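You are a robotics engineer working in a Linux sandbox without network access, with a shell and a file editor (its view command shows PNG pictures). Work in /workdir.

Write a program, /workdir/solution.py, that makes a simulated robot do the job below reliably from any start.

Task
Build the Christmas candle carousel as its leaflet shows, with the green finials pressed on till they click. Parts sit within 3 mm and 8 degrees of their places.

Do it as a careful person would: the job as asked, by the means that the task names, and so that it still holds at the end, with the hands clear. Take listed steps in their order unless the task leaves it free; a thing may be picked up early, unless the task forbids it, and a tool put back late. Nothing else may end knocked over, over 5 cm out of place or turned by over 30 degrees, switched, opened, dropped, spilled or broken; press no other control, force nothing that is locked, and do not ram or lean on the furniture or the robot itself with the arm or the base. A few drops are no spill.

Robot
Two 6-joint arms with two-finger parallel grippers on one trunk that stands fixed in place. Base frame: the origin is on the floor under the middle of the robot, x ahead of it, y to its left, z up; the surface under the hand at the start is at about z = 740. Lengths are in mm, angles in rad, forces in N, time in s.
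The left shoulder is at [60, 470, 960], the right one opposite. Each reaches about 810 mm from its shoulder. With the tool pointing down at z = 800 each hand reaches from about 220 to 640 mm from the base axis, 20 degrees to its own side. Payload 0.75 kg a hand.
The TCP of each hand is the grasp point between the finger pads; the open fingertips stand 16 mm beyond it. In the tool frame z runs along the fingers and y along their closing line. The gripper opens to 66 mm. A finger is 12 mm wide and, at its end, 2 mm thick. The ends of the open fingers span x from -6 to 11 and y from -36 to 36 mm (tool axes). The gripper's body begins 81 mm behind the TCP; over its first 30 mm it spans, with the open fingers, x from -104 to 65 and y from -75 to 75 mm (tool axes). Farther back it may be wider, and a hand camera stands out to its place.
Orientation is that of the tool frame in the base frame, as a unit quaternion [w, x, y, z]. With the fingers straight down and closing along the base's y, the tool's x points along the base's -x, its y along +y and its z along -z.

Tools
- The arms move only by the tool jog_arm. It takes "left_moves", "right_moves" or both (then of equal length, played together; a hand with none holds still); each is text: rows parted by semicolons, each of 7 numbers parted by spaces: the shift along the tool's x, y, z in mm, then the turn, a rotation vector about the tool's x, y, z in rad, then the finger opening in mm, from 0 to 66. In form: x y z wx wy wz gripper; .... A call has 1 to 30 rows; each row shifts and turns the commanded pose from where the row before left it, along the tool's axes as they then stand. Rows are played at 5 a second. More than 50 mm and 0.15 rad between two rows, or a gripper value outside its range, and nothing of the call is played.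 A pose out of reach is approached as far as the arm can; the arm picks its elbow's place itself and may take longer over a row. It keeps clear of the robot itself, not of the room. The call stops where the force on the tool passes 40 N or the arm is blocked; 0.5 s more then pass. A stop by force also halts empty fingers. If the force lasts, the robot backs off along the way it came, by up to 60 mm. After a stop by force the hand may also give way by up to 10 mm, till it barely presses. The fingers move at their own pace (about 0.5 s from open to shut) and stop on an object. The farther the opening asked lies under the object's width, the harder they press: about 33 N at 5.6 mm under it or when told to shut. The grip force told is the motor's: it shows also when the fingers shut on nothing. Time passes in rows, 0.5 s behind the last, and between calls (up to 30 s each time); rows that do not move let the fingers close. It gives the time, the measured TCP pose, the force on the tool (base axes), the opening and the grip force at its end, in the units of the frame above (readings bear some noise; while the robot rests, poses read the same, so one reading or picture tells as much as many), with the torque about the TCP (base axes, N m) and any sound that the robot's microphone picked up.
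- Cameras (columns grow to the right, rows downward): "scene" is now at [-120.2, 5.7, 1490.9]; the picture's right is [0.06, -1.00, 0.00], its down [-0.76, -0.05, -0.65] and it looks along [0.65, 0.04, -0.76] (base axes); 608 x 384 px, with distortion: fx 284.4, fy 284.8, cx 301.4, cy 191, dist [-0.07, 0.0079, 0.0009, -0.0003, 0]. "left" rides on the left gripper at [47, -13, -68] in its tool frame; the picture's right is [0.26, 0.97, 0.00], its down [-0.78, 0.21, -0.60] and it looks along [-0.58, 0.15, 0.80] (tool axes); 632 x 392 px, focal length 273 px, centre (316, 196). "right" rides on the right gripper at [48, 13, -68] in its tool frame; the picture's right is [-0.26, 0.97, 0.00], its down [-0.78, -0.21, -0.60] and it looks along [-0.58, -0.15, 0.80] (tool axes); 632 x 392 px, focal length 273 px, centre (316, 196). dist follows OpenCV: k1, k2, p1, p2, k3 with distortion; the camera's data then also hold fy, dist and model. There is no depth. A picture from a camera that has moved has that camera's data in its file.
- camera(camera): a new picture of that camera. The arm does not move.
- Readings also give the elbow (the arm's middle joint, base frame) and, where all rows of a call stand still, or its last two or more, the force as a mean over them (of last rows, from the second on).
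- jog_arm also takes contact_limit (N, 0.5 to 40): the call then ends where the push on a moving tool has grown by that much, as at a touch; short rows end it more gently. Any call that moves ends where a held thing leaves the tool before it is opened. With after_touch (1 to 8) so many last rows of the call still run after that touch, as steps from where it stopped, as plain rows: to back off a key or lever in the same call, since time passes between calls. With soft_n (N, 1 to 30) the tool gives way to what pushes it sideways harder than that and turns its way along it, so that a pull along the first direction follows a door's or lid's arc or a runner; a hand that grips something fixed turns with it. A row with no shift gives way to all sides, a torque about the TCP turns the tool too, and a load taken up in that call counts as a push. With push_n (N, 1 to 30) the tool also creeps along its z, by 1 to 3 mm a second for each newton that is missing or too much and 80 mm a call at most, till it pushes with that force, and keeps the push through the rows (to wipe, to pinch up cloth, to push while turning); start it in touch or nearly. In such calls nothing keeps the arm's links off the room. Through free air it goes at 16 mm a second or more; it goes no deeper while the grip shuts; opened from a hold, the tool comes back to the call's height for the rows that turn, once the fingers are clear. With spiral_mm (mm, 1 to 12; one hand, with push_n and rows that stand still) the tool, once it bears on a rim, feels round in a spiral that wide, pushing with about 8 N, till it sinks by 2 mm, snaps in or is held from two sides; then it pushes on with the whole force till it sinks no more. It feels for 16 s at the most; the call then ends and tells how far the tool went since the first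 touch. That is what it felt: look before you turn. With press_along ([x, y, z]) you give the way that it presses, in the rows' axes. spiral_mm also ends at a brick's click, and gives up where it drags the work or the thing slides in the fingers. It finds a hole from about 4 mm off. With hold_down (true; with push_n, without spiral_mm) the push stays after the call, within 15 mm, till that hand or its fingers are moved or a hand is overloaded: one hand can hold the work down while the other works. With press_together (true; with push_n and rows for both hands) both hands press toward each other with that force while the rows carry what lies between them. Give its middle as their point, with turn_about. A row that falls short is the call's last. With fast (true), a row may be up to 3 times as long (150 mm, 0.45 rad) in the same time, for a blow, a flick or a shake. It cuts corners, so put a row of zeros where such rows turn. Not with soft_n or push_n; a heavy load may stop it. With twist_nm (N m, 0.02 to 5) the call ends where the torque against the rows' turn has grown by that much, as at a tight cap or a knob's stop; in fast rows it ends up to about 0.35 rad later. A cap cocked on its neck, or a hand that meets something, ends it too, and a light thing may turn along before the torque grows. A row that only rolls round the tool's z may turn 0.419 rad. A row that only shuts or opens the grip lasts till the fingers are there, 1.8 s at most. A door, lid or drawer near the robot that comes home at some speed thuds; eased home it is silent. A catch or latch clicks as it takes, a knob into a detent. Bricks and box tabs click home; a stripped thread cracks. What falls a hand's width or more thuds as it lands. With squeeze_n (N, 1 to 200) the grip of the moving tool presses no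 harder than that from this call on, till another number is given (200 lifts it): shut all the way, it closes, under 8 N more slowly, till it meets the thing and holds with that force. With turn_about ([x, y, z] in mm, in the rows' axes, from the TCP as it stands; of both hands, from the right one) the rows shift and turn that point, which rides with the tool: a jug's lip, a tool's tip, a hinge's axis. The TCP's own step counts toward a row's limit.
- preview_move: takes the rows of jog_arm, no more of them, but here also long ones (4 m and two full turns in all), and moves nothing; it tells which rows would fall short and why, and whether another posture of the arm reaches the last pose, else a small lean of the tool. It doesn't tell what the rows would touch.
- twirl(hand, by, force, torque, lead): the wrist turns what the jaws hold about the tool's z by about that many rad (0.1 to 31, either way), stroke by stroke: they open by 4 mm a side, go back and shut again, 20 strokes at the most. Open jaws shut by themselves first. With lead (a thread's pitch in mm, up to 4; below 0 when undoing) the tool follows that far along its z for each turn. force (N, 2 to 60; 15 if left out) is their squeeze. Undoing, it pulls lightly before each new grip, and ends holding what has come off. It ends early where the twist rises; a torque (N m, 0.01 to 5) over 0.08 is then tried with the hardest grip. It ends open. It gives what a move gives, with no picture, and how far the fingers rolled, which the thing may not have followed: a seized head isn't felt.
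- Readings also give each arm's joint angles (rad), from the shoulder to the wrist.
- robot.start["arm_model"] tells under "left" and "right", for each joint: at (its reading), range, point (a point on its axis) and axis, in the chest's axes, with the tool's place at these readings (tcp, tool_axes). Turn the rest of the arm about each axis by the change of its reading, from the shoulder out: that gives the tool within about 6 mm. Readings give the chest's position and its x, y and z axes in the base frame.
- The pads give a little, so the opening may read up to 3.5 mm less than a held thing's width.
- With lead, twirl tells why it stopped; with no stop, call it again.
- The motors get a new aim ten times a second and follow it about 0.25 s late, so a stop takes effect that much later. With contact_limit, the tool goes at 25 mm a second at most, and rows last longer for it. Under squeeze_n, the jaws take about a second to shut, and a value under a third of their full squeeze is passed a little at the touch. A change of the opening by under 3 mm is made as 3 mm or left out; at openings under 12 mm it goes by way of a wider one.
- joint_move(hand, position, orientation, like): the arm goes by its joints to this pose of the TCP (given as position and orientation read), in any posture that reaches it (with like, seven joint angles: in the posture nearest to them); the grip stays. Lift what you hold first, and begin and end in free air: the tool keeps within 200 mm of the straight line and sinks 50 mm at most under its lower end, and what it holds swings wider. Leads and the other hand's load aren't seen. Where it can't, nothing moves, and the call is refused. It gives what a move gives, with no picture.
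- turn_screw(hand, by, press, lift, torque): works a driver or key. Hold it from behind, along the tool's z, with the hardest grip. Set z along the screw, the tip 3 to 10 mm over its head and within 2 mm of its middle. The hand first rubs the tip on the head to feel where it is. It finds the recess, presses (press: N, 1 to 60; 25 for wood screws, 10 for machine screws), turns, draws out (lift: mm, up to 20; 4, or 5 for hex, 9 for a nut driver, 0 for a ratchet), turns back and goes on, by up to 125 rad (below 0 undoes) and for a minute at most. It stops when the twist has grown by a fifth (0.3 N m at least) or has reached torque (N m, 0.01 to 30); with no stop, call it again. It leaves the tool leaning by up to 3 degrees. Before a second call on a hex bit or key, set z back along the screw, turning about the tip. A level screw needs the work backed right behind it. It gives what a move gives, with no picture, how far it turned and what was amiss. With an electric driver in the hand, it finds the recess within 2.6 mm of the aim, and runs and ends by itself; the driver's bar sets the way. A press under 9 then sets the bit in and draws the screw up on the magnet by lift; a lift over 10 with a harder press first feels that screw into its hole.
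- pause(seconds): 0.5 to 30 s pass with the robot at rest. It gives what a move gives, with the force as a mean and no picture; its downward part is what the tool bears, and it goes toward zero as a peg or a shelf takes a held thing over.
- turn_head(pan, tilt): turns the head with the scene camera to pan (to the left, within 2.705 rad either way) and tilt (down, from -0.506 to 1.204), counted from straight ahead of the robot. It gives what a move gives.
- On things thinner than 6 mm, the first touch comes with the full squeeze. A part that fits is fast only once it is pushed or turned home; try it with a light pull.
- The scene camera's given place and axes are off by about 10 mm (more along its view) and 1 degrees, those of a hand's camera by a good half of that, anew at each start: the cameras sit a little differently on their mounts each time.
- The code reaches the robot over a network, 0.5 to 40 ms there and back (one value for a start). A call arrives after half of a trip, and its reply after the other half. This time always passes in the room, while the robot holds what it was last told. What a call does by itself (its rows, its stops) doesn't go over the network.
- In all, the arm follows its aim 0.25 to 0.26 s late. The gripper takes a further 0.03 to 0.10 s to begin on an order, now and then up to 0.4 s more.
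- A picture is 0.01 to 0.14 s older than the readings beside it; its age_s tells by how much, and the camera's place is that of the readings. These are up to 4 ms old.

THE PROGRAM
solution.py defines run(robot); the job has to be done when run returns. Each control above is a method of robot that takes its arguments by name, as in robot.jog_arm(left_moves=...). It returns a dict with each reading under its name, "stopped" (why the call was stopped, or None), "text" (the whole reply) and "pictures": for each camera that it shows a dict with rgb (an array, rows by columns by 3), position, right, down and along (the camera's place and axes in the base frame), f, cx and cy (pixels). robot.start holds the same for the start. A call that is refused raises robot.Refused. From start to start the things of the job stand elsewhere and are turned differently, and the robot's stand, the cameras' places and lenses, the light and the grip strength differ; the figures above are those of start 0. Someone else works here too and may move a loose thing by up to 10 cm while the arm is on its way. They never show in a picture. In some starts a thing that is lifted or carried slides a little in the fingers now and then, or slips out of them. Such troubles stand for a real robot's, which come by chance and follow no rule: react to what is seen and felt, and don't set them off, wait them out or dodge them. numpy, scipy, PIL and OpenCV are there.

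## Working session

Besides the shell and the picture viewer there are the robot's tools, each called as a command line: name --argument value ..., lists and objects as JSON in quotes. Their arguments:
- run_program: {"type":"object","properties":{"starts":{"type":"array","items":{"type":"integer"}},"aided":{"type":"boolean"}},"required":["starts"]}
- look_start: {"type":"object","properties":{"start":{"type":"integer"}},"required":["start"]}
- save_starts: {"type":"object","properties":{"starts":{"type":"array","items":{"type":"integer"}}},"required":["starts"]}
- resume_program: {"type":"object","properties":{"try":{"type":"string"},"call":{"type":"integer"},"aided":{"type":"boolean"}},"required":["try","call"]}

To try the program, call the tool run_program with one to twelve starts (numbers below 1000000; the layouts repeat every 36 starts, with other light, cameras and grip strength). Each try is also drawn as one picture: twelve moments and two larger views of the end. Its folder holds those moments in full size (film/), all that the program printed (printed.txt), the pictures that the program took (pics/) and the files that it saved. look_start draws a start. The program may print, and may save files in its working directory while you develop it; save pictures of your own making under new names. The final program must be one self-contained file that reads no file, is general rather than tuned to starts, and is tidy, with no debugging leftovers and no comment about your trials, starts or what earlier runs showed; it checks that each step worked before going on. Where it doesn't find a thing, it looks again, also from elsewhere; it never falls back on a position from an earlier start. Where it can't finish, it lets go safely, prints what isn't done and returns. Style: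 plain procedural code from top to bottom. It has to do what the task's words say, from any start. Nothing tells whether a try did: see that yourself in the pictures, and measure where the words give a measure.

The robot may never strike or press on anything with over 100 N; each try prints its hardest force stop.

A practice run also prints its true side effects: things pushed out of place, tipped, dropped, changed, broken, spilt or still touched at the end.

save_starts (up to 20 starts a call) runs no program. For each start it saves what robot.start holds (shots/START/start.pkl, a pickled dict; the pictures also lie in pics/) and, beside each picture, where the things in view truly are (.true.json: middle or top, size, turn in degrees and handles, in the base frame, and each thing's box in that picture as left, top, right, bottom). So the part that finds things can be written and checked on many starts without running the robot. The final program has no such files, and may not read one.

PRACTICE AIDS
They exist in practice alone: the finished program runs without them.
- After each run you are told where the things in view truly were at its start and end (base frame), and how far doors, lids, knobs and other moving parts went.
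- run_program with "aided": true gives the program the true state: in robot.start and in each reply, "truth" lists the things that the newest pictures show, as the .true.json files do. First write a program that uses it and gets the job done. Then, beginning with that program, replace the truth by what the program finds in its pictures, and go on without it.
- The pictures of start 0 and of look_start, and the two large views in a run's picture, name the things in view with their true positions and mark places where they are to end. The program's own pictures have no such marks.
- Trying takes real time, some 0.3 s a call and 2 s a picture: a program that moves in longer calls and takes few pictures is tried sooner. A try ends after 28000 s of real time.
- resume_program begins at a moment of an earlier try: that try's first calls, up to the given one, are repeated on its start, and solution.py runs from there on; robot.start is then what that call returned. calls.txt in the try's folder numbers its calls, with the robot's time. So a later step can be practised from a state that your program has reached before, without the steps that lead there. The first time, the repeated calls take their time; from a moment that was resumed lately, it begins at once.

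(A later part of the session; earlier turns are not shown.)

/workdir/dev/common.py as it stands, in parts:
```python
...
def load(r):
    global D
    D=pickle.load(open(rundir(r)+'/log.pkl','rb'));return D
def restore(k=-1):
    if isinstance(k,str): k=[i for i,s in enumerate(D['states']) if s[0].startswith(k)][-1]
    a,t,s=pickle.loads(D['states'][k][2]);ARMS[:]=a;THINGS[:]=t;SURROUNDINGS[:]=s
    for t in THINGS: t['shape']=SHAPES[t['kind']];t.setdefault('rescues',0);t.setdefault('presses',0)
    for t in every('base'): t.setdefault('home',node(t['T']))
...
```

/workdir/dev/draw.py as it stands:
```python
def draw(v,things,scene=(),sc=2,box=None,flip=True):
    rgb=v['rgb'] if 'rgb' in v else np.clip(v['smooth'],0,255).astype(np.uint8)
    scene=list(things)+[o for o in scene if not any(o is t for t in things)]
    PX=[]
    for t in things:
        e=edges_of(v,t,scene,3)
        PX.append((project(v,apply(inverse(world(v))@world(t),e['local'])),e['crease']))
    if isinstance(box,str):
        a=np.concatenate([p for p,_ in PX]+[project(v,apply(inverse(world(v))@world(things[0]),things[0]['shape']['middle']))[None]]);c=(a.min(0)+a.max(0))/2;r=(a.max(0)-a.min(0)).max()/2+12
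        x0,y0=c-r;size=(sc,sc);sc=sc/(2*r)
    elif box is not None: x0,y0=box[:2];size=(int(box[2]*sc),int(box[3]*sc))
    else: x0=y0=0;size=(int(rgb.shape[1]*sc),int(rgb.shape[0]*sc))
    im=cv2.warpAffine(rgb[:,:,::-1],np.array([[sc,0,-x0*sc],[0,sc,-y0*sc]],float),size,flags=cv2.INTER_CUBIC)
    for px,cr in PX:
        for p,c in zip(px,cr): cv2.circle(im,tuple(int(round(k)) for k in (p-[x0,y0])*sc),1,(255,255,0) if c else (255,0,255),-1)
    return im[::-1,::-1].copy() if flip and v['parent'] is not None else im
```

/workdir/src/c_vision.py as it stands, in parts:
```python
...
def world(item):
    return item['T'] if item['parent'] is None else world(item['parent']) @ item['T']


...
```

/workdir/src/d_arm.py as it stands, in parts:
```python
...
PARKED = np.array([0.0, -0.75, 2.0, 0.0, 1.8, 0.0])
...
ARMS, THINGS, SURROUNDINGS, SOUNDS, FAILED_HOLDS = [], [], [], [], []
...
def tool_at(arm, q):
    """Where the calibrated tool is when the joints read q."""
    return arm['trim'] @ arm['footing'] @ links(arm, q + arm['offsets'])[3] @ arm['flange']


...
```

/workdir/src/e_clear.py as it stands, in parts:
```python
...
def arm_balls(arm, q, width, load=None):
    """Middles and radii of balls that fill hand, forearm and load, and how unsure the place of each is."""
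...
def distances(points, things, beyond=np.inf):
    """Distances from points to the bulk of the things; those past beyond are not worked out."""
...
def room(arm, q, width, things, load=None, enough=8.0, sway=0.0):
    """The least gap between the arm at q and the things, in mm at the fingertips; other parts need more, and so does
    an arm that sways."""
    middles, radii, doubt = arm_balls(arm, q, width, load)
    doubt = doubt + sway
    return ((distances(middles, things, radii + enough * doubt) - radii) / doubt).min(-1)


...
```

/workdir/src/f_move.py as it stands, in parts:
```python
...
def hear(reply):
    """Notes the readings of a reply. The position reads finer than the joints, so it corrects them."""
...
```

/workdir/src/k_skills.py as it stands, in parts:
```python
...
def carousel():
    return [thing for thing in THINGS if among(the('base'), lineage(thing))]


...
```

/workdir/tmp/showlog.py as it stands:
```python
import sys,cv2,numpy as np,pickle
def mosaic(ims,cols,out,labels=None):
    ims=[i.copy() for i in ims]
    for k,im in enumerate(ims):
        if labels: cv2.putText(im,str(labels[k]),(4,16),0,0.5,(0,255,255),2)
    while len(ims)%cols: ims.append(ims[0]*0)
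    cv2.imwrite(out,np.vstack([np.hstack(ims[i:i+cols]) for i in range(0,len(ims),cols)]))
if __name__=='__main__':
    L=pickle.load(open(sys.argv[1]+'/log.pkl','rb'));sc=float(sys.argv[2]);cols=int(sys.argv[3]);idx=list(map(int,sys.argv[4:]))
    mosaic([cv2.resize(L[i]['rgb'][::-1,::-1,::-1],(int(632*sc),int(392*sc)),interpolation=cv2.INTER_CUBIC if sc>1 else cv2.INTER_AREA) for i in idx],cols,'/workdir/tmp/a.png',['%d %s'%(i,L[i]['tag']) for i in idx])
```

run_program --starts '[272,274,300,297,237,239,240,241,244,245,246,247]'

```text
start 272: the program ran to its end; ended at 1509 s after 1128 calls; force stops 0; side effects: none; picture: runs/037_start272/film.png
truly, at the start (base frame, mm): turned pillar middle [524.0, 436.0, 811.0], turned -91.0 degrees; carousel candle middle [470.0, 437.0, 782.0], turned -91.0 degrees; turned pillar middle [524.0, 382.0, 811.0], turned -91.0 degrees; carousel candle middle [470.0, 383.0, 782.0], turned -91.0 degrees; turned pillar middle [523.0, 328.0, 811.0], turned -91.0 degrees; carousel candle middle [469.0, 329.0, 782.0], turned -91.0 degrees; turned pillar middle [522.0, 274.0, 811.0], turned -91.0 degrees; carousel candle middle [468.0, 275.0, 782.0], turned -91.0 degrees; carol singer middle [590.0, 323.0, 749.0], turned 93.0 degrees; carol singer middle [298.0, 280.0, 749.0], turned 101.0 degrees; carol singer middle [446.0, 224.0, 749.0], turned 130.0 degrees; carousel platform middle [558.0, -111.0, 831.0], turned -96.0 degrees; red top cross middle [355.0, -98.0, 769.0], turned -166.0 degrees; wooden rotor middle [508.0, -245.0, 776.0], turned -96.0 degrees; green finial middle [293.0, 472.0, 748.0], turned -88.0 degrees; green finial middle [400.0, 311.0, 766.0], turned -89.0 degrees
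truly, at the end (base frame, mm): turned pillar middle [394.0, 102.0, 826.0], turned -111.0 degrees; carousel candle middle [425.0, 158.0, 796.0], turned -178.0 degrees; turned pillar middle [489.0, 146.0, 826.0], turned -140.0 degrees; carousel candle middle [383.0, 39.0, 796.0], turned -29.0 degrees; turned pillar middle [438.0, 8.0, 826.0], turned -108.0 degrees; carousel candle middle [544.0, 114.0, 796.0], turned 79.0 degrees; turned pillar middle [533.0, 51.0, 826.0], turned 90.0 degrees; carousel candle middle [501.0, -4.0, 796.0], turned 3.0 degrees; carol singer middle [438.0, 96.0, 805.0], turned -23.0 degrees; carol singer middle [492.0, 90.0, 805.0], turned -162.0 degrees; carol singer middle [460.0, 46.0, 805.0], turned -81.0 degrees; carousel platform middle [463.0, 77.0, 846.0], turned -127.0 degrees; red top cross middle [463.0, 77.0, 884.0], turned -155.0 degrees; wooden rotor middle [463.0, 77.0, 933.0], turned 23.0 degrees; green finial middle [438.0, 8.0, 894.0], turned -144.0 degrees; green finial middle [533.0, 51.0, 894.0], turned 57.0 degrees
[c1128 v291] END calls 1128 robot s 1509.00 real 2786.92 cpu 319.22

start 274: the program ran to its end; ended at 1563 s after 1157 calls; force stops 0; side effects: none; picture: runs/037_start274/film.png
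truly, at the start (base frame, mm): turned pillar middle [501.0, 382.0, 811.0], turned -90.0 degrees; carousel candle middle [447.0, 382.0, 782.0], turned -90.0 degrees; turned pillar middle [501.0, 328.0, 811.0], turned -90.0 degrees; carousel candle middle [447.0, 328.0, 782.0], turned -90.0 degrees; turned pillar middle [501.0, 274.0, 811.0], turned -90.0 degrees; carousel candle middle [447.0, 274.0, 782.0], turned -90.0 degrees; turned pillar middle [501.0, 220.0, 811.0], turned -90.0 degrees; carousel candle middle [447.0, 220.0, 782.0], turned -90.0 degrees; carol singer middle [401.0, 376.0, 783.0], turned -122.0 degrees; carol singer middle [403.0, 202.0, 783.0], turned 33.0 degrees; carol singer middle [466.0, 441.0, 749.0], turned 172.0 degrees; carousel platform middle [504.0, -134.0, 831.0], turned -85.0 degrees; red top cross middle [306.0, -157.0, 769.0], turned -2.0 degrees; wooden rotor middle [490.0, -339.0, 776.0], turned 88.0 degrees; green finial middle [271.0, 414.0, 748.0], turned 126.0 degrees; green finial middle [320.0, 316.0, 766.0], turned 171.0 degrees
truly, at the end (base frame, mm): turned pillar middle [470.0, 32.0, 826.0], turned -114.0 degrees; carousel candle middle [359.0, 134.0, 796.0], turned -101.0 degrees; turned pillar middle [330.0, 77.0, 826.0], turned -116.0 degrees; carousel candle middle [320.0, 14.0, 796.0], turned -21.0 degrees; turned pillar middle [422.0, 125.0, 826.0], turned -154.0 degrees; carousel candle middle [479.0, 95.0, 796.0], turned -159.0 degrees; turned pillar middle [377.0, -16.0, 826.0], turned -113.0 degrees; carousel candle middle [440.0, -25.0, 796.0], turned 35.0 degrees; carol singer middle [383.0, 29.0, 805.0], turned -151.0 degrees; carol singer middle [430.0, 53.0, 805.0], turned -154.0 degrees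; carol singer middle [386.0, 82.0, 805.0], turned 80.0 degrees; carousel platform middle [400.0, 55.0, 846.0], turned -33.0 degrees; red top cross middle [400.0, 54.0, 884.0], turned -63.0 degrees; wooden rotor middle [400.0, 55.0, 933.0], turned -153.0 degrees; green finial middle [422.0, 125.0, 894.0], turned -113.0 degrees; green finial middle [377.0, -16.0, 894.0], turned -173.0 degrees
[c1157 v294] END calls 1157 robot s 1562.90 real 2922.51 cpu 368.47

start 300: the program ran to its end; ended at 1506 s after 1101 calls; force stops 0; side effects: none; picture: runs/037_start300/film.png
truly, at the start (base frame, mm): turned pillar middle [486.0, 436.0, 811.0], turned -90.0 degrees; carousel candle middle [432.0, 436.0, 782.0], turned -90.0 degrees; turned pillar middle [486.0, 382.0, 811.0], turned -90.0 degrees; carousel candle middle [432.0, 382.0, 782.0], turned -90.0 degrees; turned pillar middle [486.0, 328.0, 811.0], turned -90.0 degrees; carousel candle middle [432.0, 328.0, 782.0], turned -90.0 degrees; turned pillar middle [486.0, 274.0, 811.0], turned -90.0 degrees; carousel candle middle [432.0, 274.0, 782.0], turned -90.0 degrees; carol singer middle [261.0, 369.0, 749.0], turned 71.0 degrees; carol singer middle [358.0, 348.0, 783.0], turned 12.0 degrees; carol singer middle [404.0, 505.0, 749.0], turned -176.0 degrees; carousel platform middle [493.0, -105.0, 831.0], turned -80.0 degrees; red top cross middle [328.0, -153.0, 769.0], turned -80.0 degrees; wooden rotor middle [465.0, -312.0, 776.0], turned -28.0 degrees; green finial middle [336.0, 479.0, 748.0], turned 102.0 degrees; green finial middle [386.0, 420.0, 766.0], turned 101.0 degrees
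truly, at the end (base frame, mm): turned pillar middle [333.0, 137.0, 826.0], turned -123.0 degrees; carousel candle middle [365.0, 191.0, 796.0], turned 168.0 degrees; turned pillar middle [428.0, 180.0, 827.0], turned -169.0 degrees; carousel candle middle [321.0, 73.0, 796.0], turned -89.0 degrees; turned pillar middle [376.0, 42.0, 827.0], turned -109.0 degrees; carousel candle middle [483.0, 148.0, 796.0], turned 107.0 degrees; turned pillar middle [471.0, 86.0, 826.0], turned 127.0 degrees; carousel candle middle [439.0, 29.0, 796.0], turned -36.0 degrees; carol singer middle [430.0, 124.0, 805.0], turned -158.0 degrees; carol singer middle [399.0, 81.0, 805.0], turned -13.0 degrees; carol singer middle [377.0, 129.0, 805.0], turned 80.0 degrees; carousel platform middle [402.0, 111.0, 846.0], turned -6.0 degrees; red top cross middle [402.0, 111.0, 884.0], turned -65.0 degrees; wooden rotor middle [402.0, 111.0, 933.0], turned 99.0 degrees; green finial middle [333.0, 137.0, 894.0], turned 131.0 degrees; green finial middle [471.0, 86.0, 894.0], turned -138.0 degrees
[c1101 v297] END calls 1101 robot s 1505.70 real 2780.29 cpu 341.22

start 297: the program ran to its end; ended at 1283 s after 963 calls; force stops 0; side effects: none; picture: runs/037_start297/film.png
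truly, at the start (base frame, mm): turned pillar middle [447.0, 436.0, 811.0], turned -86.0 degrees; carousel candle middle [393.0, 433.0, 782.0], turned -86.0 degrees; turned pillar middle [450.0, 382.0, 811.0], turned -86.0 degrees; carousel candle middle [396.0, 379.0, 782.0], turned -86.0 degrees; turned pillar middle [454.0, 329.0, 811.0], turned -86.0 degrees; carousel candle middle [400.0, 325.0, 782.0], turned -86.0 degrees; turned pillar middle [457.0, 275.0, 811.0], turned -86.0 degrees; carousel candle middle [404.0, 271.0, 782.0], turned -86.0 degrees; carol singer middle [341.0, 402.0, 783.0], turned -86.0 degrees; carol singer middle [290.0, 381.0, 783.0], turned -143.0 degrees; carousel platform middle [487.0, -98.0, 831.0], turned -89.0 degrees; red top cross middle [317.0, -122.0, 769.0], turned -89.0 degrees; wooden rotor middle [496.0, -273.0, 776.0], turned 73.0 degrees; green finial middle [301.0, 514.0, 748.0], turned 154.0 degrees; green finial middle [342.0, 255.0, 766.0], turned 157.0 degrees; green finial middle [277.0, 341.0, 766.0], turned -61.0 degrees
truly, at the end (base frame, mm): turned pillar middle [330.0, 127.0, 826.0], turned -114.0 degrees; carousel candle middle [359.0, 184.0, 796.0], turned -84.0 degrees; turned pillar middle [422.0, 176.0, 826.0], turned -151.0 degrees; carousel candle middle [322.0, 64.0, 796.0], turned 5.0 degrees; turned pillar middle [379.0, 35.0, 826.0], turned -107.0 degrees; carousel candle middle [479.0, 147.0, 796.0], turned -146.0 degrees; turned pillar middle [471.0, 83.0, 826.0], turned 129.0 degrees; carousel candle middle [442.0, 27.0, 796.0], turned -23.0 degrees; carol singer middle [384.0, 79.0, 805.0], turned -106.0 degrees; carol singer middle [386.0, 133.0, 805.0], turned 167.0 degrees;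 carol singer middle [432.0, 105.0, 805.0], turned -4.0 degrees; carousel platform middle [400.0, 106.0, 846.0], turned -32.0 degrees; red top cross middle [400.0, 105.0, 884.0], turned -63.0 degrees; wooden rotor middle [401.0, 106.0, 933.0], turned -152.0 degrees; green finial middle [422.0, 176.0, 894.0], turned 12.0 degrees; green finial middle [330.0, 127.0, 894.0], turned -76.0 degrees
[c963 v261] END calls 963 robot s 1283.40 real 2403.52 cpu 293.20

start 237: the program ran to its end; ended at 1427 s after 1106 calls; force stops 1, the hardest at 40 N; side effects: none; picture: runs/037_start237/film.png
truly, at the start (base frame, mm): turned pillar middle [586.0, 386.0, 811.0], turned -90.0 degrees; carousel candle middle [532.0, 386.0, 782.0], turned -90.0 degrees; turned pillar middle [586.0, 332.0, 811.0], turned -90.0 degrees; carousel candle middle [532.0, 332.0, 782.0], turned -90.0 degrees; turned pillar middle [586.0, 278.0, 811.0], turned -90.0 degrees; carousel candle middle [532.0, 278.0, 782.0], turned -90.0 degrees; turned pillar middle [586.0, 224.0, 811.0], turned -90.0 degrees; carousel candle middle [532.0, 224.0, 782.0], turned -90.0 degrees; carol singer middle [485.0, 316.0, 783.0], turned -77.0 degrees; carol singer middle [525.0, 422.0, 765.0], turned 62.0 degrees; carol singer middle [465.0, 276.0, 783.0], turned -94.0 degrees; carousel platform middle [589.0, -130.0, 831.0], turned -82.0 degrees; red top cross middle [423.0, -173.0, 769.0], turned -82.0 degrees; wooden rotor middle [627.0, -320.0, 776.0], turned -165.0 degrees; green finial middle [343.0, 406.0, 748.0], turned 134.0 degrees; green finial middle [445.0, 224.0, 766.0], turned 35.0 degrees
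truly, at the end (base frame, mm): turned pillar middle [427.0, 77.0, 826.0], turned -127.0 degrees; carousel candle middle [456.0, 134.0, 796.0], turned -102.0 degrees; turned pillar middle [519.0, 126.0, 826.0], turned -145.0 degrees; carousel candle middle [418.0, 14.0, 796.0], turned -92.0 degrees; turned pillar middle [476.0, -15.0, 826.0], turned -111.0 degrees; carousel candle middle [576.0, 97.0, 796.0], turned 139.0 degrees; turned pillar middle [568.0, 34.0, 826.0], turned 145.0 degrees; carol singer middle [524.0, 71.0, 805.0], turned 136.0 degrees; carol singer middle [471.0, 70.0, 805.0], turned 59.0 degrees; carol singer middle [499.0, 24.0, 805.0], turned -146.0 degrees; carousel platform middle [498.0, 55.0, 846.0], turned -118.0 degrees; red top cross middle [497.0, 55.0, 884.0], turned 28.0 degrees; wooden rotor middle [497.0, 55.0, 933.0], turned -59.0 degrees; green finial middle [519.0, 126.0, 894.0], turned 48.0 degrees; green finial middle [476.0, -15.0, 894.0], turned 165.0 degrees; green finial middle [568.0, 34.0, 894.0], turned -39.0 degrees
[c1106 v290] END calls 1106 robot s 1426.70 real 2632.53 cpu 276.74

start 239: the program ran to its end; ended at 1277 s after 972 calls; force stops 0; side effects: none; picture: runs/037_start239/film.png
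truly, at the start (base frame, mm): turned pillar middle [541.0, 286.0, 811.0], turned -90.0 degrees; carousel candle middle [487.0, 286.0, 782.0], turned -90.0 degrees; turned pillar middle [542.0, 232.0, 811.0], turned -90.0 degrees; carousel candle middle [488.0, 232.0, 782.0], turned -90.0 degrees; turned pillar middle [542.0, 178.0, 811.0], turned -90.0 degrees; carousel candle middle [488.0, 178.0, 782.0], turned -90.0 degrees; turned pillar middle [542.0, 124.0, 811.0], turned -90.0 degrees; carousel candle middle [488.0, 124.0, 782.0], turned -90.0 degrees; carol singer middle [574.0, 278.0, 766.0], turned 103.0 degrees; carol singer middle [316.0, 155.0, 749.0], turned -103.0 degrees; carol singer middle [385.0, 257.0, 783.0], turned 3.0 degrees; carousel platform middle [535.0, -271.0, 831.0], turned -86.0 degrees; red top cross middle [367.0, -303.0, 769.0], turned -86.0 degrees; wooden rotor middle [510.0, -411.0, 776.0], turned -86.0 degrees; green finial middle [293.0, 306.0, 748.0], turned -175.0 degrees; green finial middle [360.0, 200.0, 766.0], turned -167.0 degrees
truly, at the end (base frame, mm): turned pillar middle [379.0, -17.0, 826.0], turned -123.0 degrees; carousel candle middle [409.0, 39.0, 796.0], turned -86.0 degrees; turned pillar middle [472.0, 30.0, 826.0], turned -154.0 degrees; carousel candle middle [370.0, -80.0, 796.0], turned -6.0 degrees; turned pillar middle [426.0, -110.0, 826.0], turned -147.0 degrees; carousel candle middle [528.0, 0.0, 796.0], turned 138.0 degrees; turned pillar middle [519.0, -63.0, 826.0], turned 175.0 degrees; carousel candle middle [489.0, -119.0, 796.0], turned -15.0 degrees; carol singer middle [435.0, -12.0, 805.0], turned 152.0 degrees; carol singer middle [431.0, -65.0, 805.0], turned 110.0 degrees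; carousel platform middle [449.0, -40.0, 846.0], turned -34.0 degrees; red top cross middle [449.0, -40.0, 884.0], turned 27.0 degrees; wooden rotor middle [448.0, -40.0, 933.0], turned -20.0 degrees; green finial middle [472.0, 30.0, 894.0], turned 76.0 degrees; green finial middle [426.0, -110.0, 894.0], turned 145.0 degrees; green finial middle [519.0, -63.0, 894.0], turned 94.0 degrees
[c972 v268] END calls 972 robot s 1276.60 real 2426.86 cpu 281.07

start 240: the program ran to its end; ended at 1442 s after 1129 calls; force stops 0; side effects: none; picture: runs/037_start240/film.png
truly, at the start (base frame, mm): turned pillar middle [539.0, 383.0, 811.0], turned -92.0 degrees; carousel candle middle [485.0, 384.0, 782.0], turned -92.0 degrees; turned pillar middle [537.0, 329.0, 811.0], turned -92.0 degrees; carousel candle middle [483.0, 330.0, 782.0], turned -92.0 degrees; turned pillar middle [536.0, 275.0, 811.0], turned -92.0 degrees; carousel candle middle [482.0, 276.0, 782.0], turned -92.0 degrees; turned pillar middle [534.0, 221.0, 811.0], turned -92.0 degrees; carousel candle middle [480.0, 222.0, 782.0], turned -92.0 degrees; carol singer middle [430.0, 359.0, 783.0], turned -92.0 degrees; carol singer middle [309.0, 234.0, 749.0], turned -103.0 degrees; carol singer middle [443.0, 410.0, 783.0], turned 177.0 degrees; carousel platform middle [556.0, -157.0, 831.0], turned -95.0 degrees; red top cross middle [349.0, -149.0, 769.0], turned -116.0 degrees; wooden rotor middle [474.0, -350.0, 776.0], turned 96.0 degrees; green finial middle [317.0, 342.0, 748.0], turned -2.0 degrees; green finial middle [421.0, 275.0, 766.0], turned -16.0 degrees
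truly, at the end (base frame, mm): turned pillar middle [378.0, 83.0, 826.0], turned -150.0 degrees; carousel candle middle [407.0, 140.0, 796.0], turned -153.0 degrees; turned pillar middle [470.0, 130.0, 826.0], turned -149.0 degrees; carousel candle middle [369.0, 20.0, 796.0], turned -101.0 degrees; turned pillar middle [425.0, -9.0, 826.0], turned -111.0 degrees; carousel candle middle [527.0, 101.0, 796.0], turned 93.0 degrees; turned pillar middle [518.0, 38.0, 826.0], turned 157.0 degrees; carousel candle middle [489.0, -19.0, 796.0], turned 19.0 degrees; carol singer middle [447.0, 29.0, 805.0], turned -121.0 degrees; carol singer middle [421.0, 77.0, 805.0], turned 42.0 degrees; carol singer middle [475.0, 76.0, 805.0], turned -3.0 degrees; carousel platform middle [448.0, 60.0, 846.0], turned -122.0 degrees; red top cross middle [448.0, 61.0, 884.0], turned -63.0 degrees; wooden rotor middle [448.0, 61.0, 933.0], turned -107.0 degrees; green finial middle [378.0, 83.0, 894.0], turned 129.0 degrees; green finial middle [518.0, 38.0, 894.0], turned 61.0 degrees
[c1129 v309] END calls 1129 robot s 1441.60 real 2657.54 cpu 293.92

start 241: the program ran to its end; ended at 2623 s after 2074 calls; force stops 3, the hardest at 46 N; side effects: carousel finial on the floor; carousel pillar is still touched; picture: runs/037_start241/film.png
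truly, at the start (base frame, mm): turned pillar middle [636.0, 386.0, 811.0], turned -90.0 degrees; carousel candle middle [582.0, 386.0, 782.0], turned -90.0 degrees; turned pillar middle [636.0, 332.0, 811.0], turned -90.0 degrees; carousel candle middle [582.0, 332.0, 782.0], turned -90.0 degrees; turned pillar middle [636.0, 278.0, 811.0], turned -90.0 degrees; carousel candle middle [582.0, 278.0, 782.0], turned -90.0 degrees; turned pillar middle [636.0, 224.0, 811.0], turned -90.0 degrees; carousel candle middle [582.0, 224.0, 782.0], turned -90.0 degrees; carol singer middle [513.0, 296.0, 783.0], turned 141.0 degrees; carol singer middle [592.0, 446.0, 749.0], turned -2.0 degrees; carol singer middle [475.0, 168.0, 749.0], turned -169.0 degrees; carousel platform middle [646.0, -134.0, 831.0], turned -81.0 degrees; red top cross middle [482.0, -181.0, 769.0], turned -81.0 degrees; wooden rotor middle [634.0, -275.0, 776.0], turned -81.0 degrees; green finial middle [513.0, 430.0, 748.0], turned 54.0 degrees; green finial middle [482.0, 242.0, 766.0], turned -26.0 degrees
truly, at the end (base frame, mm): turned pillar middle [426.0, 53.0, 749.0], turned -3.0 degrees; carousel candle middle [426.0, -37.0, 777.0], turned -151.0 degrees; turned pillar middle [769.0, 284.0, 749.0], turned -115.0 degrees; carousel candle middle [583.0, 332.0, 782.0], turned -90.0 degrees; turned pillar middle [773.0, 84.0, 749.0], turned 9.0 degrees; carousel candle middle [583.0, 278.0, 782.0], turned -90.0 degrees; carousel candle middle [583.0, 224.0, 782.0], turned -90.0 degrees; carol singer middle [785.0, -208.0, 749.0], turned -2.0 degrees; carol singer middle [708.0, 27.0, 769.0], turned -53.0 degrees; carol singer middle [826.0, 386.0, 749.0], turned 125.0 degrees; carousel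 platform middle [751.0, 238.0, 795.0], turned 107.0 degrees; red top cross middle [802.0, 215.0, 803.0], turned 158.0 degrees; wooden rotor middle [634.0, -275.0, 776.0], turned -81.0 degrees; green finial middle [483.0, 359.0, 766.0], turned -162.0 degrees; green finial middle [768.0, 14.0, 748.0], turned 52.0 degrees; green finial middle [832.0, 259.0, 750.0], turned 71.0 degrees
Stopped because not to be found: finial.
Not done: finial, 1 of 4 in place.
Not done: candle, 0 of 4 in place.
Not done: rotor, 0 of 1 in place.
[c2074 v569] END calls 2074 robot s 2622.70 real 4207.56 cpu 528.65

start 244: the program ran to its end; ended at 1444 s after 1109 calls; force stops 0; side effects: none; picture: runs/037_start244/film.png
truly, at the start (base frame, mm): turned pillar middle [486.0, 336.0, 811.0], turned -90.0 degrees; carousel candle middle [432.0, 336.0, 782.0], turned -90.0 degrees; turned pillar middle [486.0, 282.0, 811.0], turned -90.0 degrees; carousel candle middle [432.0, 282.0, 782.0], turned -90.0 degrees; turned pillar middle [486.0, 228.0, 811.0], turned -90.0 degrees; carousel candle middle [432.0, 228.0, 782.0], turned -90.0 degrees; turned pillar middle [486.0, 174.0, 811.0], turned -90.0 degrees; carousel candle middle [432.0, 174.0, 782.0], turned -90.0 degrees; carol singer middle [378.0, 309.0, 783.0], turned -90.0 degrees; carol singer middle [378.0, 255.0, 783.0], turned -90.0 degrees; carol singer middle [377.0, 219.0, 783.0], turned 93.0 degrees; carousel platform middle [494.0, -199.0, 831.0], turned -85.0 degrees; red top cross middle [287.0, -237.0, 769.0], turned -47.0 degrees; wooden rotor middle [509.0, -371.0, 777.0], turned -137.0 degrees; green finial middle [353.0, 429.0, 748.0], turned 90.0 degrees; green finial middle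 [400.0, 150.0, 766.0], turned -177.0 degrees
truly, at the end (base frame, mm): turned pillar middle [326.0, 33.0, 826.0], turned -130.0 degrees; carousel candle middle [356.0, 89.0, 796.0], turned -165.0 degrees; turned pillar middle [419.0, 80.0, 826.0], turned -154.0 degrees; carousel candle middle [317.0, -31.0, 796.0], turned -92.0 degrees; turned pillar middle [374.0, -60.0, 826.0], turned -113.0 degrees; carousel candle middle [476.0, 50.0, 796.0], turned 135.0 degrees; turned pillar middle [466.0, -13.0, 826.0], turned 157.0 degrees; carousel candle middle [437.0, -69.0, 796.0], turned 49.0 degrees; carol singer middle [380.0, 36.0, 805.0], turned 135.0 degrees; carol singer middle [381.0, -17.0, 805.0], turned -134.0 degrees; carol singer middle [427.0, 10.0, 805.0], turned -88.0 degrees; carousel platform middle [396.0, 10.0, 846.0], turned -30.0 degrees; red top cross middle [396.0, 10.0, 884.0], turned 27.0 degrees; wooden rotor middle [396.0, 10.0, 933.0], turned -105.0 degrees; green finial middle [419.0, 80.0, 894.0], turned 27.0 degrees; green finial middle [466.0, -13.0, 894.0], turned -37.0 degrees
[c1109 v312] END calls 1109 robot s 1444.10 real 2629.35 cpu 304.70

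start 245: the program ran to its end; ended at 1342 s after 1004 calls; force stops 0; side effects: none; picture: runs/037_start245/film.png
truly, at the start (base frame, mm): turned pillar middle [586.0, 336.0, 811.0], turned -90.0 degrees; carousel candle middle [532.0, 336.0, 782.0], turned -90.0 degrees; turned pillar middle [586.0, 282.0, 811.0], turned -90.0 degrees; carousel candle middle [532.0, 282.0, 782.0], turned -90.0 degrees; turned pillar middle [586.0, 228.0, 811.0], turned -90.0 degrees; carousel candle middle [532.0, 228.0, 782.0], turned -90.0 degrees; turned pillar middle [586.0, 174.0, 811.0], turned -90.0 degrees; carousel candle middle [532.0, 174.0, 782.0], turned -90.0 degrees; carol singer middle [479.0, 160.0, 783.0], turned -35.0 degrees; carol singer middle [474.0, 265.0, 783.0], turned 81.0 degrees; carol singer middle [623.0, 358.0, 765.0], turned -37.0 degrees; carousel platform middle [603.0, -212.0, 831.0], turned -88.0 degrees; red top cross middle [434.0, -237.0, 769.0], turned -88.0 degrees; wooden rotor middle [573.0, -351.0, 776.0], turned -88.0 degrees; green finial middle [363.0, 351.0, 748.0], turned 146.0 degrees; green finial middle [370.0, 288.0, 748.0], turned -156.0 degrees
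truly, at the end (base frame, mm): turned pillar middle [428.0, 34.0, 826.0], turned -131.0 degrees; carousel candle middle [459.0, 90.0, 796.0], turned -89.0 degrees; turned pillar middle [522.0, 80.0, 826.0], turned -146.0 degrees; carousel candle middle [418.0, -28.0, 796.0], turned -100.0 degrees; turned pillar middle [474.0, -59.0, 826.0], turned -128.0 degrees; carousel candle middle [578.0, 50.0, 796.0], turned 143.0 degrees; turned pillar middle [567.0, -13.0, 826.0], turned 164.0 degrees; carousel candle middle [537.0, -69.0, 796.0], turned 56.0 degrees; carol singer middle [496.0, -20.0, 805.0], turned -54.0 degrees; carol singer middle [525.0, 25.0, 805.0], turned -69.0 degrees; carol singer middle [471.0, 28.0, 805.0], turned 28.0 degrees; carousel platform middle [498.0, 11.0, 846.0], turned -123.0 degrees; red top cross middle [497.0, 11.0, 884.0], turned -154.0 degrees; wooden rotor middle [498.0, 11.0, 933.0], turned -18.0 degrees; green finial middle [428.0, 34.0, 894.0], turned -139.0 degrees; green finial middle [522.0, 80.0, 894.0], turned -176.0 degrees
[c1004 v279] END calls 1004 robot s 1341.70 real 2568.87 cpu 288.68

start 246: the program ran to its end; ended at 1336 s after 1016 calls; force stops 0; side effects: none; picture: runs/037_start246/film.png
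truly, at the start (base frame, mm): turned pillar middle [536.0, 286.0, 811.0], turned -90.0 degrees; carousel candle middle [482.0, 286.0, 782.0], turned -90.0 degrees; turned pillar middle [536.0, 232.0, 811.0], turned -90.0 degrees; carousel candle middle [482.0, 232.0, 782.0], turned -90.0 degrees; turned pillar middle [536.0, 178.0, 811.0], turned -90.0 degrees; carousel candle middle [482.0, 178.0, 782.0], turned -90.0 degrees; turned pillar middle [536.0, 124.0, 811.0], turned -90.0 degrees; carousel candle middle [482.0, 124.0, 782.0], turned -90.0 degrees; carol singer middle [450.0, 213.0, 783.0], turned -144.0 degrees; carol singer middle [385.0, 145.0, 783.0], turned 66.0 degrees; carol singer middle [361.0, 103.0, 783.0], turned -14.0 degrees; carousel platform middle [530.0, -260.0, 831.0], turned -90.0 degrees; red top cross middle [360.0, -281.0, 769.0], turned -90.0 degrees; wooden rotor middle [496.0, -398.0, 776.0], turned -90.0 degrees; green finial middle [307.0, 316.0, 748.0], turned 160.0 degrees; green finial middle [560.0, 78.0, 748.0], turned -110.0 degrees
truly, at the end (base frame, mm): turned pillar middle [380.0, -14.0, 827.0], turned -131.0 degrees; carousel candle middle [412.0, 42.0, 796.0], turned -132.0 degrees; turned pillar middle [474.0, 30.0, 826.0], turned -158.0 degrees; carousel candle middle [368.0, -76.0, 796.0], turned -102.0 degrees; turned pillar middle [423.0, -108.0, 826.0], turned -153.0 degrees; carousel candle middle [530.0, -2.0, 796.0], turned 133.0 degrees; turned pillar middle [518.0, -65.0, 827.0], turned 149.0 degrees; carol singer middle [438.0, -10.0, 805.0], turned 90.0 degrees; carol singer middle [430.0, -63.0, 805.0], turned 117.0 degrees; carol singer middle [480.0, -43.0, 805.0], turned 6.0 degrees;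 carousel platform middle [449.0, -39.0, 846.0], turned -39.0 degrees; red top cross middle [449.0, -39.0, 884.0], turned -155.0 degrees; wooden rotor middle [449.0, -39.0, 933.0], turned -69.0 degrees; green finial middle [380.0, -14.0, 894.0], turned 164.0 degrees; green finial middle [474.0, 30.0, 894.0], turned -24.0 degrees; green finial middle [518.0, -65.0, 894.0], turned 92.0 degrees
[c1016 v284] END calls 1016 robot s 1336.10 real 2489.68 cpu 271.01

start 247: the program ran to its end; ended at 1582 s after 1220 calls; force stops 3, the hardest at 44 N; side effects: none; picture: runs/037_start247/film.png
truly, at the start (base frame, mm): turned pillar middle [536.0, 336.0, 811.0], turned -90.0 degrees; carousel candle middle [482.0, 336.0, 782.0], turned -90.0 degrees; turned pillar middle [536.0, 282.0, 811.0], turned -90.0 degrees; carousel candle middle [482.0, 282.0, 782.0], turned -90.0 degrees; turned pillar middle [536.0, 228.0, 811.0], turned -90.0 degrees; carousel candle middle [482.0, 228.0, 782.0], turned -90.0 degrees; turned pillar middle [536.0, 174.0, 811.0], turned -90.0 degrees; carousel candle middle [482.0, 174.0, 782.0], turned -90.0 degrees; carol singer middle [382.0, 229.0, 783.0], turned 58.0 degrees; carol singer middle [410.0, 308.0, 783.0], turned 20.0 degrees; carol singer middle [566.0, 114.0, 749.0], turned 0.0 degrees; carousel platform middle [541.0, -225.0, 831.0], turned -89.0 degrees; red top cross middle [371.0, -249.0, 769.0], turned -89.0 degrees; wooden rotor middle [413.0, -419.0, 776.0], turned 168.0 degrees; green finial middle [310.0, 334.0, 748.0], turned 132.0 degrees; green finial middle [338.0, 234.0, 748.0], turned -173.0 degrees
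truly, at the end (base frame, mm): turned pillar middle [378.0, 34.0, 826.0], turned -148.0 degrees; carousel candle middle [409.0, 90.0, 796.0], turned -125.0 degrees; turned pillar middle [472.0, 80.0, 826.0], turned -147.0 degrees; carousel candle middle [368.0, -28.0, 796.0], turned -93.0 degrees; turned pillar middle [423.0, -59.0, 826.0], turned -119.0 degrees; carousel candle middle [527.0, 49.0, 796.0], turned 129.0 degrees; turned pillar middle [517.0, -14.0, 826.0], turned 132.0 degrees; carousel candle middle [486.0, -70.0, 796.0], turned -2.0 degrees; carol singer middle [478.0, 9.0, 805.0], turned -133.0 degrees; carol singer middle [431.0, -16.0, 805.0], turned -42.0 degrees; carol singer middle [433.0, 38.0, 805.0], turned 11.0 degrees; carousel platform middle [448.0, 10.0, 846.0], turned -33.0 degrees; red top cross middle [447.0, 10.0, 884.0], turned -154.0 degrees; wooden rotor middle [448.0, 10.0, 933.0], turned -107.0 degrees; green finial middle [472.0, 80.0, 894.0], turned 38.0 degrees; green finial middle [378.0, 34.0, 894.0], turned -56.0 degrees
[c1220 v339] END calls 1220 robot s 1581.80 real 2985.63 cpu 334.85
```

```bash
cd /workdir && ./chk 037 | cut -c1-150; X='settle\|spot\|stock\|SAVE' W=170 ./lg 037_241 'plan cross' | head -150
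```

```text
237:[c777 v200] rescue finial [376. 246. 747.] [ inf 1.32 2.62 inf 1.53 1.35 inf]
241:[c376 v90] clearing [('candle', array([580., 387., 782.]))]
241:[c760 v204] FRICTION STOPPED stopped (right hand): the force on the tool passed its limit at 40 N (the readings are from after
241:[c761 v204] FRICTION STOPPED stopped (right hand): the force on the tool passed its limit at 46 N (the readings are from after
241:[c887 v234] FRICTION STOPPED stopped (right hand): the force on the tool passed its limit at 45 N (the readings are from after
241:[c957 v252] HEARD pop, pop, thud, thud, thud, thud
241:[c990 v252] TROUBLE a finial does not click
241:[c1096 v281] TROUBLE not to be found: finial
241:[c1196 v309] TROUBLE not to be found: finial
241:[c1284 v335] TROUBLE not to be found: finial
241:[c1373 v361] TROUBLE not to be found: finial
241:[c1461 v387] TROUBLE not to be found: finial
241:[c1547 v413] TROUBLE not to be found: finial
241:[c1636 v439] TROUBLE not to be found: finial
241:[c1725 v465] TROUBLE not to be found: finial
241:[c1812 v491] TROUBLE not to be found: finial
241:[c1899 v517] TROUBLE not to be found: finial
241:[c1986 v543] TROUBLE not to be found: finial
241:[c2073 v569] TROUBLE not to be found: finial
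244:[c469 v130] rescue finial [400. 131. 747.] [ inf 1.49 1.3 inf 2.2 inf 1.29]
247:[c337 v84] FRICTION STOPPED stopped (left hand): the force on the tool passed its limit at 44 N (the readings are from after t
247:[c338 v84] FRICTION STOPPED stopped (left hand): the force on the tool passed its limit at 40 N (the readings are from after t
247:[c339 v84] FRICTION STOPPED stopped (left hand): the force on the tool passed its limit at 44 N (the readings are from after t
247:[c470 v124] rescue finial [412. 119. 747.] [ inf 2.66 inf 2.57 1.78 inf 1.75]
247:[c770 v198] rescue finial [334. 236. 747.] [ inf 1.35 inf 3.19 1.35 2.75 inf]
247:[c1005 v276] TROUBLE the candle does not go in
272:[c630 v167] TROUBLE the finial is not where it was
272:[c801 v205] rescue finial [524. 517. 748.] [2.75 2.44 2.66 inf 2.39 3.94 2.66]
274:[c308 v78] clearing [('pillar', array([497., 384., 830.])), ('candle', array([443., 383., 782.]))]
274:[c346 v88] TROUBLE the pillar does not sit right
274:[c372 v94] rescue singer [461. 431. 748.] [ inf inf 2.16 inf 2.07 2. inf]
300:[c816 v217] rescue finial [334. 478. 747.] [3.72 1.72 1.94 5.34 1.94 1.79 inf]
237:4 239:4 240:4 241:3 244:4 245:4 246:4 247:4 272:4 274:4 297:4 300:4 
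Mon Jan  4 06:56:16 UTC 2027ls: cannot access '/workdir/runs/031_*start241': No such file or directory
sed: can't read /log.txt: No such file or directory
```

View /workdir/runs/037_start241/film.png

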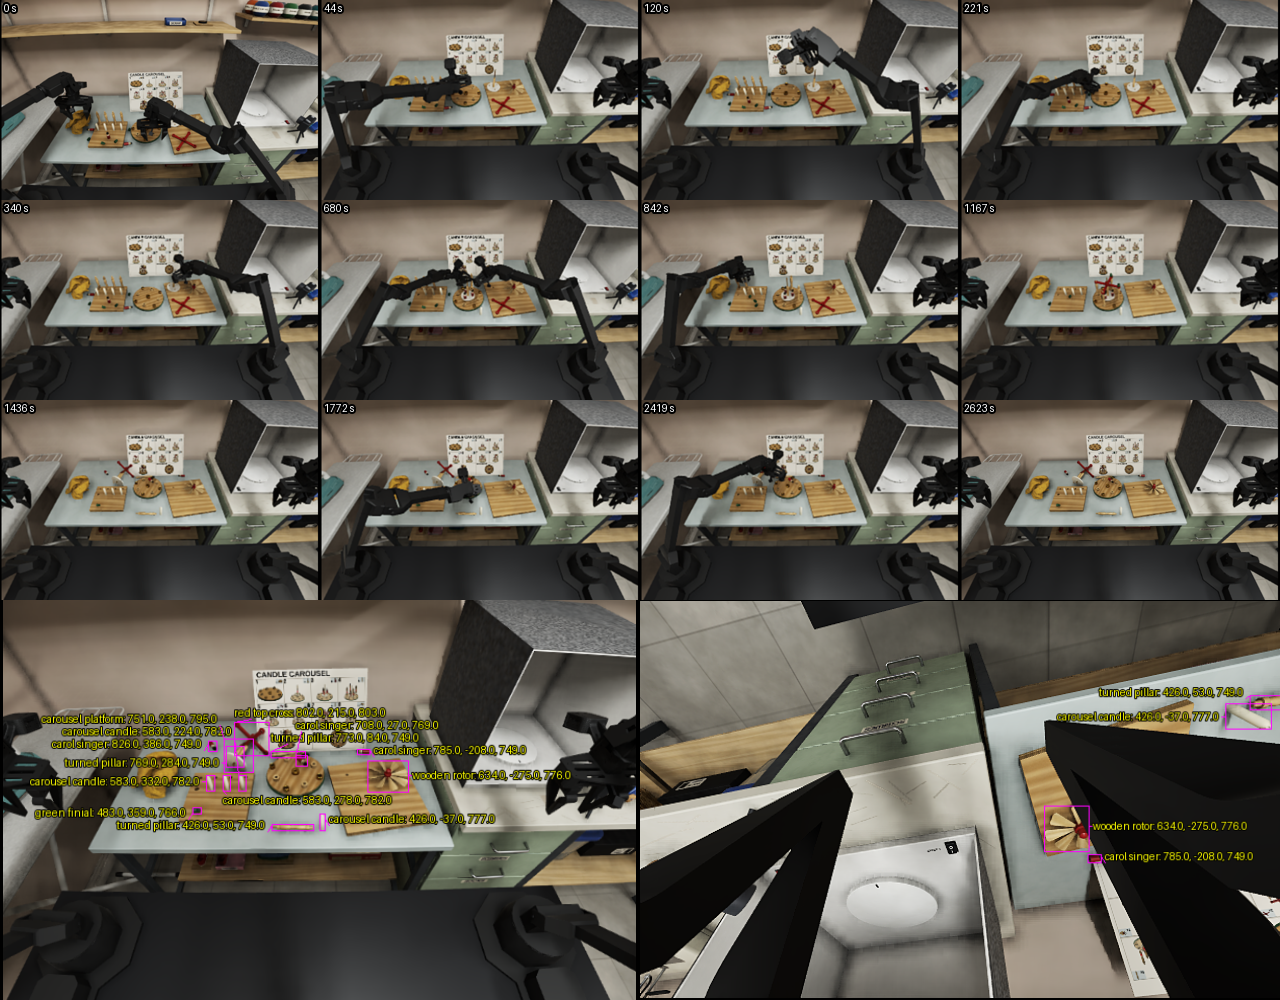

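```bash
cd /workdir && awk -F'[c ]' '$2>=880 && $2<=995' runs/037_start241/log.txt | grep -v settle | cut -c1-190 | head -90; cd dev; python3 - <<'E'
from common import *
D=load('37_241')
for i in range(944,960):
    n,k,r=D['moves'][i];print(i+1,n,k.get('hand',list(k)[0]),np.round(k.get('like',[]),2),np.round(k.get('position',[])),len(str(k).split(';')))
    if 'right_joint angles' in r: print('   L',r['left_joint angles'],r['left_position'],r['left_gripper_width'],'R',r['right_joint angles'],r['right_position'],r.get('heard'),r['stopped'])
E
```

```text
[c881 v232] in hand 0.50 0.50 [ 0.  0. -0. -0. -0.  0.]
[c881 v232] measure finial 0 0.22 base 0.85 off [-5.49  0.24 -0.16 -0.01  0.01 -0.  ] F [ 4.2 -1.6  5.1]
[c882 v232] down [ 0.46 -0.09 -1.06] [2.9 0.5 5.7]
[c886 v234] measure finial 1 0.75 base 0.81 off [ 1.8   0.33  0.98 -0.01 -0.02  0.  ] F [-1.9 -1.2 -8.6]
[c886 v234] RESULT finial True 0.69 [ 1.8   0.33  0.98 -0.01 -0.02  0.  ]
[c887 v234] FRICTION STOPPED stopped (right hand): the force on the tool passed its limit at 45 N (the readings are from after the stop); the commanded pose is now the measured one [ 0.    0
[c889 v234] SAVE s16
[c889 v234] plan finial total [ inf 2.81] direct [ inf 2.81] pick [3.31 1.27] seat [0.48  inf]
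[c889 v234] hold finial left at [484. 311. 766.] lean 98 grasp 15 alpha 53 bent 1 open 32.60 cost 1.44
[c889 v234] hold finial left at [571. 115. 880.] lean 0 grasp 15 alpha 53 bent 1 open 32.60 cost 0.90
[c890 v234] route room left 0.80 [9.8  5.23]
[c894 v235] approach finial 0.81 [-0.3  -0.49 -0.6   0.   -0.01  0.  ]
[c898 v236] approach finial 0.87 [-0.35 -0.44 -0.76  0.01 -0.02 -0.  ]
[c901 v236] gripped 15.40 16.60 [ 8.65 -0.16 15.28]
[c909 v238] measure finial 0 0.78 base 0.96 off [-0.54 -1.04 25.95 -0.01 -0.01  0.  ] F [-22.1   6.6  -0.6]
[c912 v240] measure finial 0 0.80 base 0.91 off [-0.05  0.05 16.66  0.01  0.03  0.  ] F [4.2 0.  4.7]
[c915 v242] measure finial 0 0.75 base 0.93 off [ 1.21 -0.43  1.55 -0.01 -0.02 -0.  ] F [ 4.5 -1.3  3.7]
[c916 v242] down [-0.51 -0.06  0.58] [-1.3  0.7 -5.1]
[c920 v244] measure finial 0 0.76 base 0.84 off [ 0.15  0.17  0.85 -0.   -0.01 -0.  ] F [23.2 -7.4 -3.8]
[c920 v244] RESULT finial True 0.79 [ 0.15  0.17  0.85 -0.   -0.01 -0.  ]
[c921 v244] hold knob left at [572. 114. 880.] lean 0 grasp 0 alpha 74 bent 1 open 16.00 cost 0.39
[c921 v244] hold knob left at [572. 114. 880.] lean 0 grasp 0 alpha 74 bent 1 open 16.00 cost 0.39
[c925 v244]   press 0 [ 0.63 -0.99  1.54] [ 6.  -0.8  3.7] [-0.2  -6.01  0.7 ]
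[c926 v244]   press 3 [ 0.65 -0.93  0.97] [ 8.1 -2.2  7.6] [-2.41 -7.97 -5.76]
[c927 v244]   press 6 [-0.11 -1.01  0.12] [15.3 -4.9 11.4] [ -1.9  -13.01  -4.68]
[c928 v244]   press 9 [-0.31 -0.99  0.12] [ 0.  -0.9 13.3] [ -1.54 -12.54  -4.77]
[c929 v244] HEARD snap
[c929 v244]   press 12 [ 0.52  0.31 -0.18] [ 6.  -2.4 17.3] [ -3.87 -11.33  -5.27]
[c930 v244] SAVE s17
[c930 v244] plan finial total [9.3] direct [inf] pick [3.31] seat [0.35 0.73]
[c930 v244] hold finial left at [499. 432. 749.] lean 98 grasp 48 alpha 98 bent 1 open 21.60 cost 3.31
[c930 v244] hold finial left at [484. 372. 768.] lean 99 grasp 48 alpha 98 bent 1 open 32.60 cost 1.38
[c936 v245] approach finial 0.76 [-0.28  0.2   0.01  0.01  0.   -0.  ]
[c939 v246] approach finial 0.77 [-0.49  0.42 -0.3   0.   -0.   -0.  ]
[c941 v246] gripped 15.90 16.60 [10.58 -0.18 11.09]
[c948 v248] measure finial 0 0.77 base 0.54 off [-24.5    5.67  -4.01   0.01  -0.03  -0.  ] F [ 5.4 -0.9  3.3]
[c951 v250] measure finial 0 0.70 base 0.75 off [-6.03  2.52 -1.1   0.   -0.    0.  ] F [1.1 0.3 4.8]
[c952 v250] down [ 0.57  0.17 -0.63] [2. 0. 5.]
[c956 v252] measure finial 2 0.80 base 0.84 off [-0.19 -4.72  0.07 -0.07  0.01  0.  ] F [-1.5  1.1 -8.9]
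[c956 v252] RESULT finial False 0.74 [-0.19 -4.72  0.07 -0.07  0.01  0.  ]
[c957 v252] HEARD pop, pop, thud, thud, thud, thud
[c957 v252] hold knob left at [572. 116. 880.] lean 0 grasp 1 alpha 70 bent 1 open 16.00 cost 0.50
[c957 v252] hold knob left at [572. 116. 880.] lean 0 grasp 1 alpha 70 bent 1 open 16.00 cost 0.50
[c962 v252]   press 0 [-0.17  0.17  0.37] [ 4.8 -1.2  4.3] [-2.03  3.99 -0.48]
[c963 v252]   press 3 [-1.03  1.52 -7.86] [-5.6  2.7  3.4] [ -5.38 -11.2   -6.57]
[c964 v252]   press 6 [ -2.22   2.13 -19.13] [-20.4   6.1   2.8] [-11.78 -19.8  -22.69]
[c965 v252] hold knob left at [572. 116. 880.] lean 0 grasp 0 alpha 74 bent -1 open 16.00 cost 0.52
[c965 v252] hold knob left at [572. 116. 880.] lean 0 grasp 0 alpha 74 bent -1 open 16.00 cost 0.52
[c971 v252]   press 0 [-0.76 -0.28 -0.31] [-0.8  1.2  5.4] [4.82 7.32 5.39]
[c972 v252]   press 3 [-1.22  0.95 -8.87] [-3.2  4.2  3.7] [-1.97 20.47  3.45]
[c973 v252] hold knob right at [526. -24. 880.] lean 0 grasp 0 alpha 74 bent 1 open 16.00 cost 0.38
[c973 v252] hold knob right at [526. -24. 880.] lean 0 grasp 0 alpha 74 bent 1 open 16.00 cost 0.38
[c978 v252]   press 0 [-0.38 -0.48 -1.91] [-6.  -9.1  3.1] [-0.51  3.4  -6.96]
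[c979 v252]   press 3 [-1.21 -0.93 -7.61] [-2.2 -4.1  3.8] [  2.95  10.08 -11.36]
[c980 v252]   press 6 [ -1.82  -1.71 -19.18] [ -7.5 -12.3   3.2] [  8.47  20.29 -27.86]
[c981 v252] hold knob right at [619.  23. 880.] lean 0 grasp 1 alpha 70 bent 1 open 16.00 cost 1.18
[c981 v252] hold knob right at [619.  23. 880.] lean 0 grasp 1 alpha 70 bent 1 open 16.00 cost 1.18
[c988 v252]   press 0 [-0.03 -0.06  0.96] [2.5 1.1 4.9] [ 0.27  3.38 -2.58]
[c989 v252]   press 3 [ -1.04  -1.22 -10.7 ] [-2.2 -0.1  3.2] [  2.65 -16.51   5.22]
[c990 v252] TROUBLE a finial does not click
[c990 v252] SAVE s18
945 joint_move right [ 1.18  1.15  0.    0.51 -0.19  0.61  0.27] [368. 214. 879.] 1
   L [0.251, 0.531, 0.0, 1.698, 0.009, 0.915, -1.309] [485.9, 359.4, 804.8] 15.9 R [1.175, 1.15, 0.0, 0.531, -0.187, 0.62, 0.267] [367.9, 209.4, 864.4] None None
946 jog_arm right_moves [] [] 2
   L [0.251, 0.531, 0.0, 1.698, 0.009, 0.915, -1.309] [485.9, 359.4, 804.8] 15.9 R [1.175, 1.154, 0.0, 0.524, -0.187, 0.62, 0.267] [368.1, 210.4, 865.0] None None
947 camera camera [] [] 1
948 camera camera [] [] 1
949 jog_arm left_moves [] [] 8
   L [0.258, 0.572, 0.0, 1.7, -0.016, 0.873, -1.267] [487.3, 359.7, 786.3] 15.9 R [1.175, 1.154, 0.0, 0.524, -0.187, 0.62, 0.267] [368.1, 210.4, 864.9] None None
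950 camera camera [] [] 1
951 camera camera [] [] 1
952 jog_arm left_moves [] [] 5
   L [0.258, 0.588, 0.0, 1.703, -0.016, 0.855, -1.267] [486.9, 359.8, 779.1] 15.9 R [1.175, 1.154, 0.0, 0.524, -0.187, 0.62, 0.267] [368.1, 210.4, 864.9] None None
953 jog_arm left_moves [] [] 2
   L [0.258, 0.588, 0.0, 1.703, -0.012, 0.855, -1.272] [486.6, 359.5, 779.2] 33.0 R [1.175, 1.154, 0.0, 0.522, -0.187, 0.62, 0.267] [368.1, 210.4, 864.9] None None
954 jog_arm left_moves [] [] 7
   L [0.26, 0.496, 0.0, 1.684, -0.005, 0.967, -1.278] [485.3, 358.1, 823.7] 33.0 R [1.175, 1.154, 0.0, 0.522, -0.187, 0.62, 0.267] [368.0, 210.4, 864.9] None None
955 camera camera [] [] 1
956 camera camera [] [] 1
957 joint_move right [-0.   -0.76  0.    2.    0.    1.8  -0.  ] [ 199. -470. 1118.] 1
   L [0.26, 0.494, 0.0, 1.684, -0.005, 0.967, -1.278] [485.6, 357.6, 824.6] 33.0 R [-0.005, -0.752, 0.0, 1.998, 0.003, 1.799, -0.012] [201.9, -470.0, 1116.4] pop, pop, thud, thud, thud, thud None
958 jog_arm left_moves [] [] 2
   L [0.262, 0.494, 0.0, 1.684, -0.01, 0.967, -1.272] [485.8, 357.6, 824.9] 3.9 R [-0.005, -0.752, 0.0, 2.0, 0.003, 1.801, -0.005] [201.5, -470.0, 1116.3] None None
959 joint_move left [0.28 0.7  0.   1.1  1.37 1.24 1.27] [ 571.  129. 1034.] 1
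   L [0.279, 0.709, 0.0, 1.105, 1.356, 1.241, 1.274] [571.5, 131.5, 1022.7] 3.9 R [-0.005, -0.752, 0.0, 2.0, 0.003, 1.801, -0.005] [201.4, -470.0, 1116.3] None None
960 joint_move left [0.28 0.85 0.   1.06 1.37 1.24 1.27] [582. 127. 957.] 1
   L [0.279, 0.855, 0.0, 1.072, 1.361, 1.241, 1.272] [579.4, 128.4, 947.3] 3.9 R [-0.005, -0.752, 0.0, 2.0, 0.003, 1.801, -0.005] [201.4, -470.0, 1116.3] None None
```

```bash
cd /workdir/dev; export OMP_NUM_THREADS=1; python3 - <<'E'
from common import *
D=load('37_241');restore('s17')
hear(D['moves'][955][2]);a=ARMS[1];q0=a['q']
print(D['moves'][955][2]['time'],D['moves'][956][2]['time']);print(D['moves'][956][2]['text'])
for s in np.arange(0,.42,.02):
    q=q0+s*(PARKED-q0);m,r,d=arm_balls(a,q,66);g=distances(m,carousel())-r;k=g.argmin()
    print('%.2f'%s,tool_at(a,q)[:3,3],'gap %.1f'%g.min(),k,m[k],'room',room(a,q,66,carousel(),None,14,1.5))
print([(t['kind'],world(t)[:3,3].round()) for t in carousel()])
E
```

```text
Traceback (most recent call last):
  File "<stdin>", line 3, in <module>
  File "/workdir/src/f_move.py", line 7, in hear
    q = np.array(reply[name + '_joint angles'])[[0, 1, 3, 4, 5, 6]] * [mirror, 1, 1, mirror, 1, mirror]
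                 ~~~~~^^^^^^^^^^^^^^^^^^^^^^^^
KeyError: 'left_joint angles'
```

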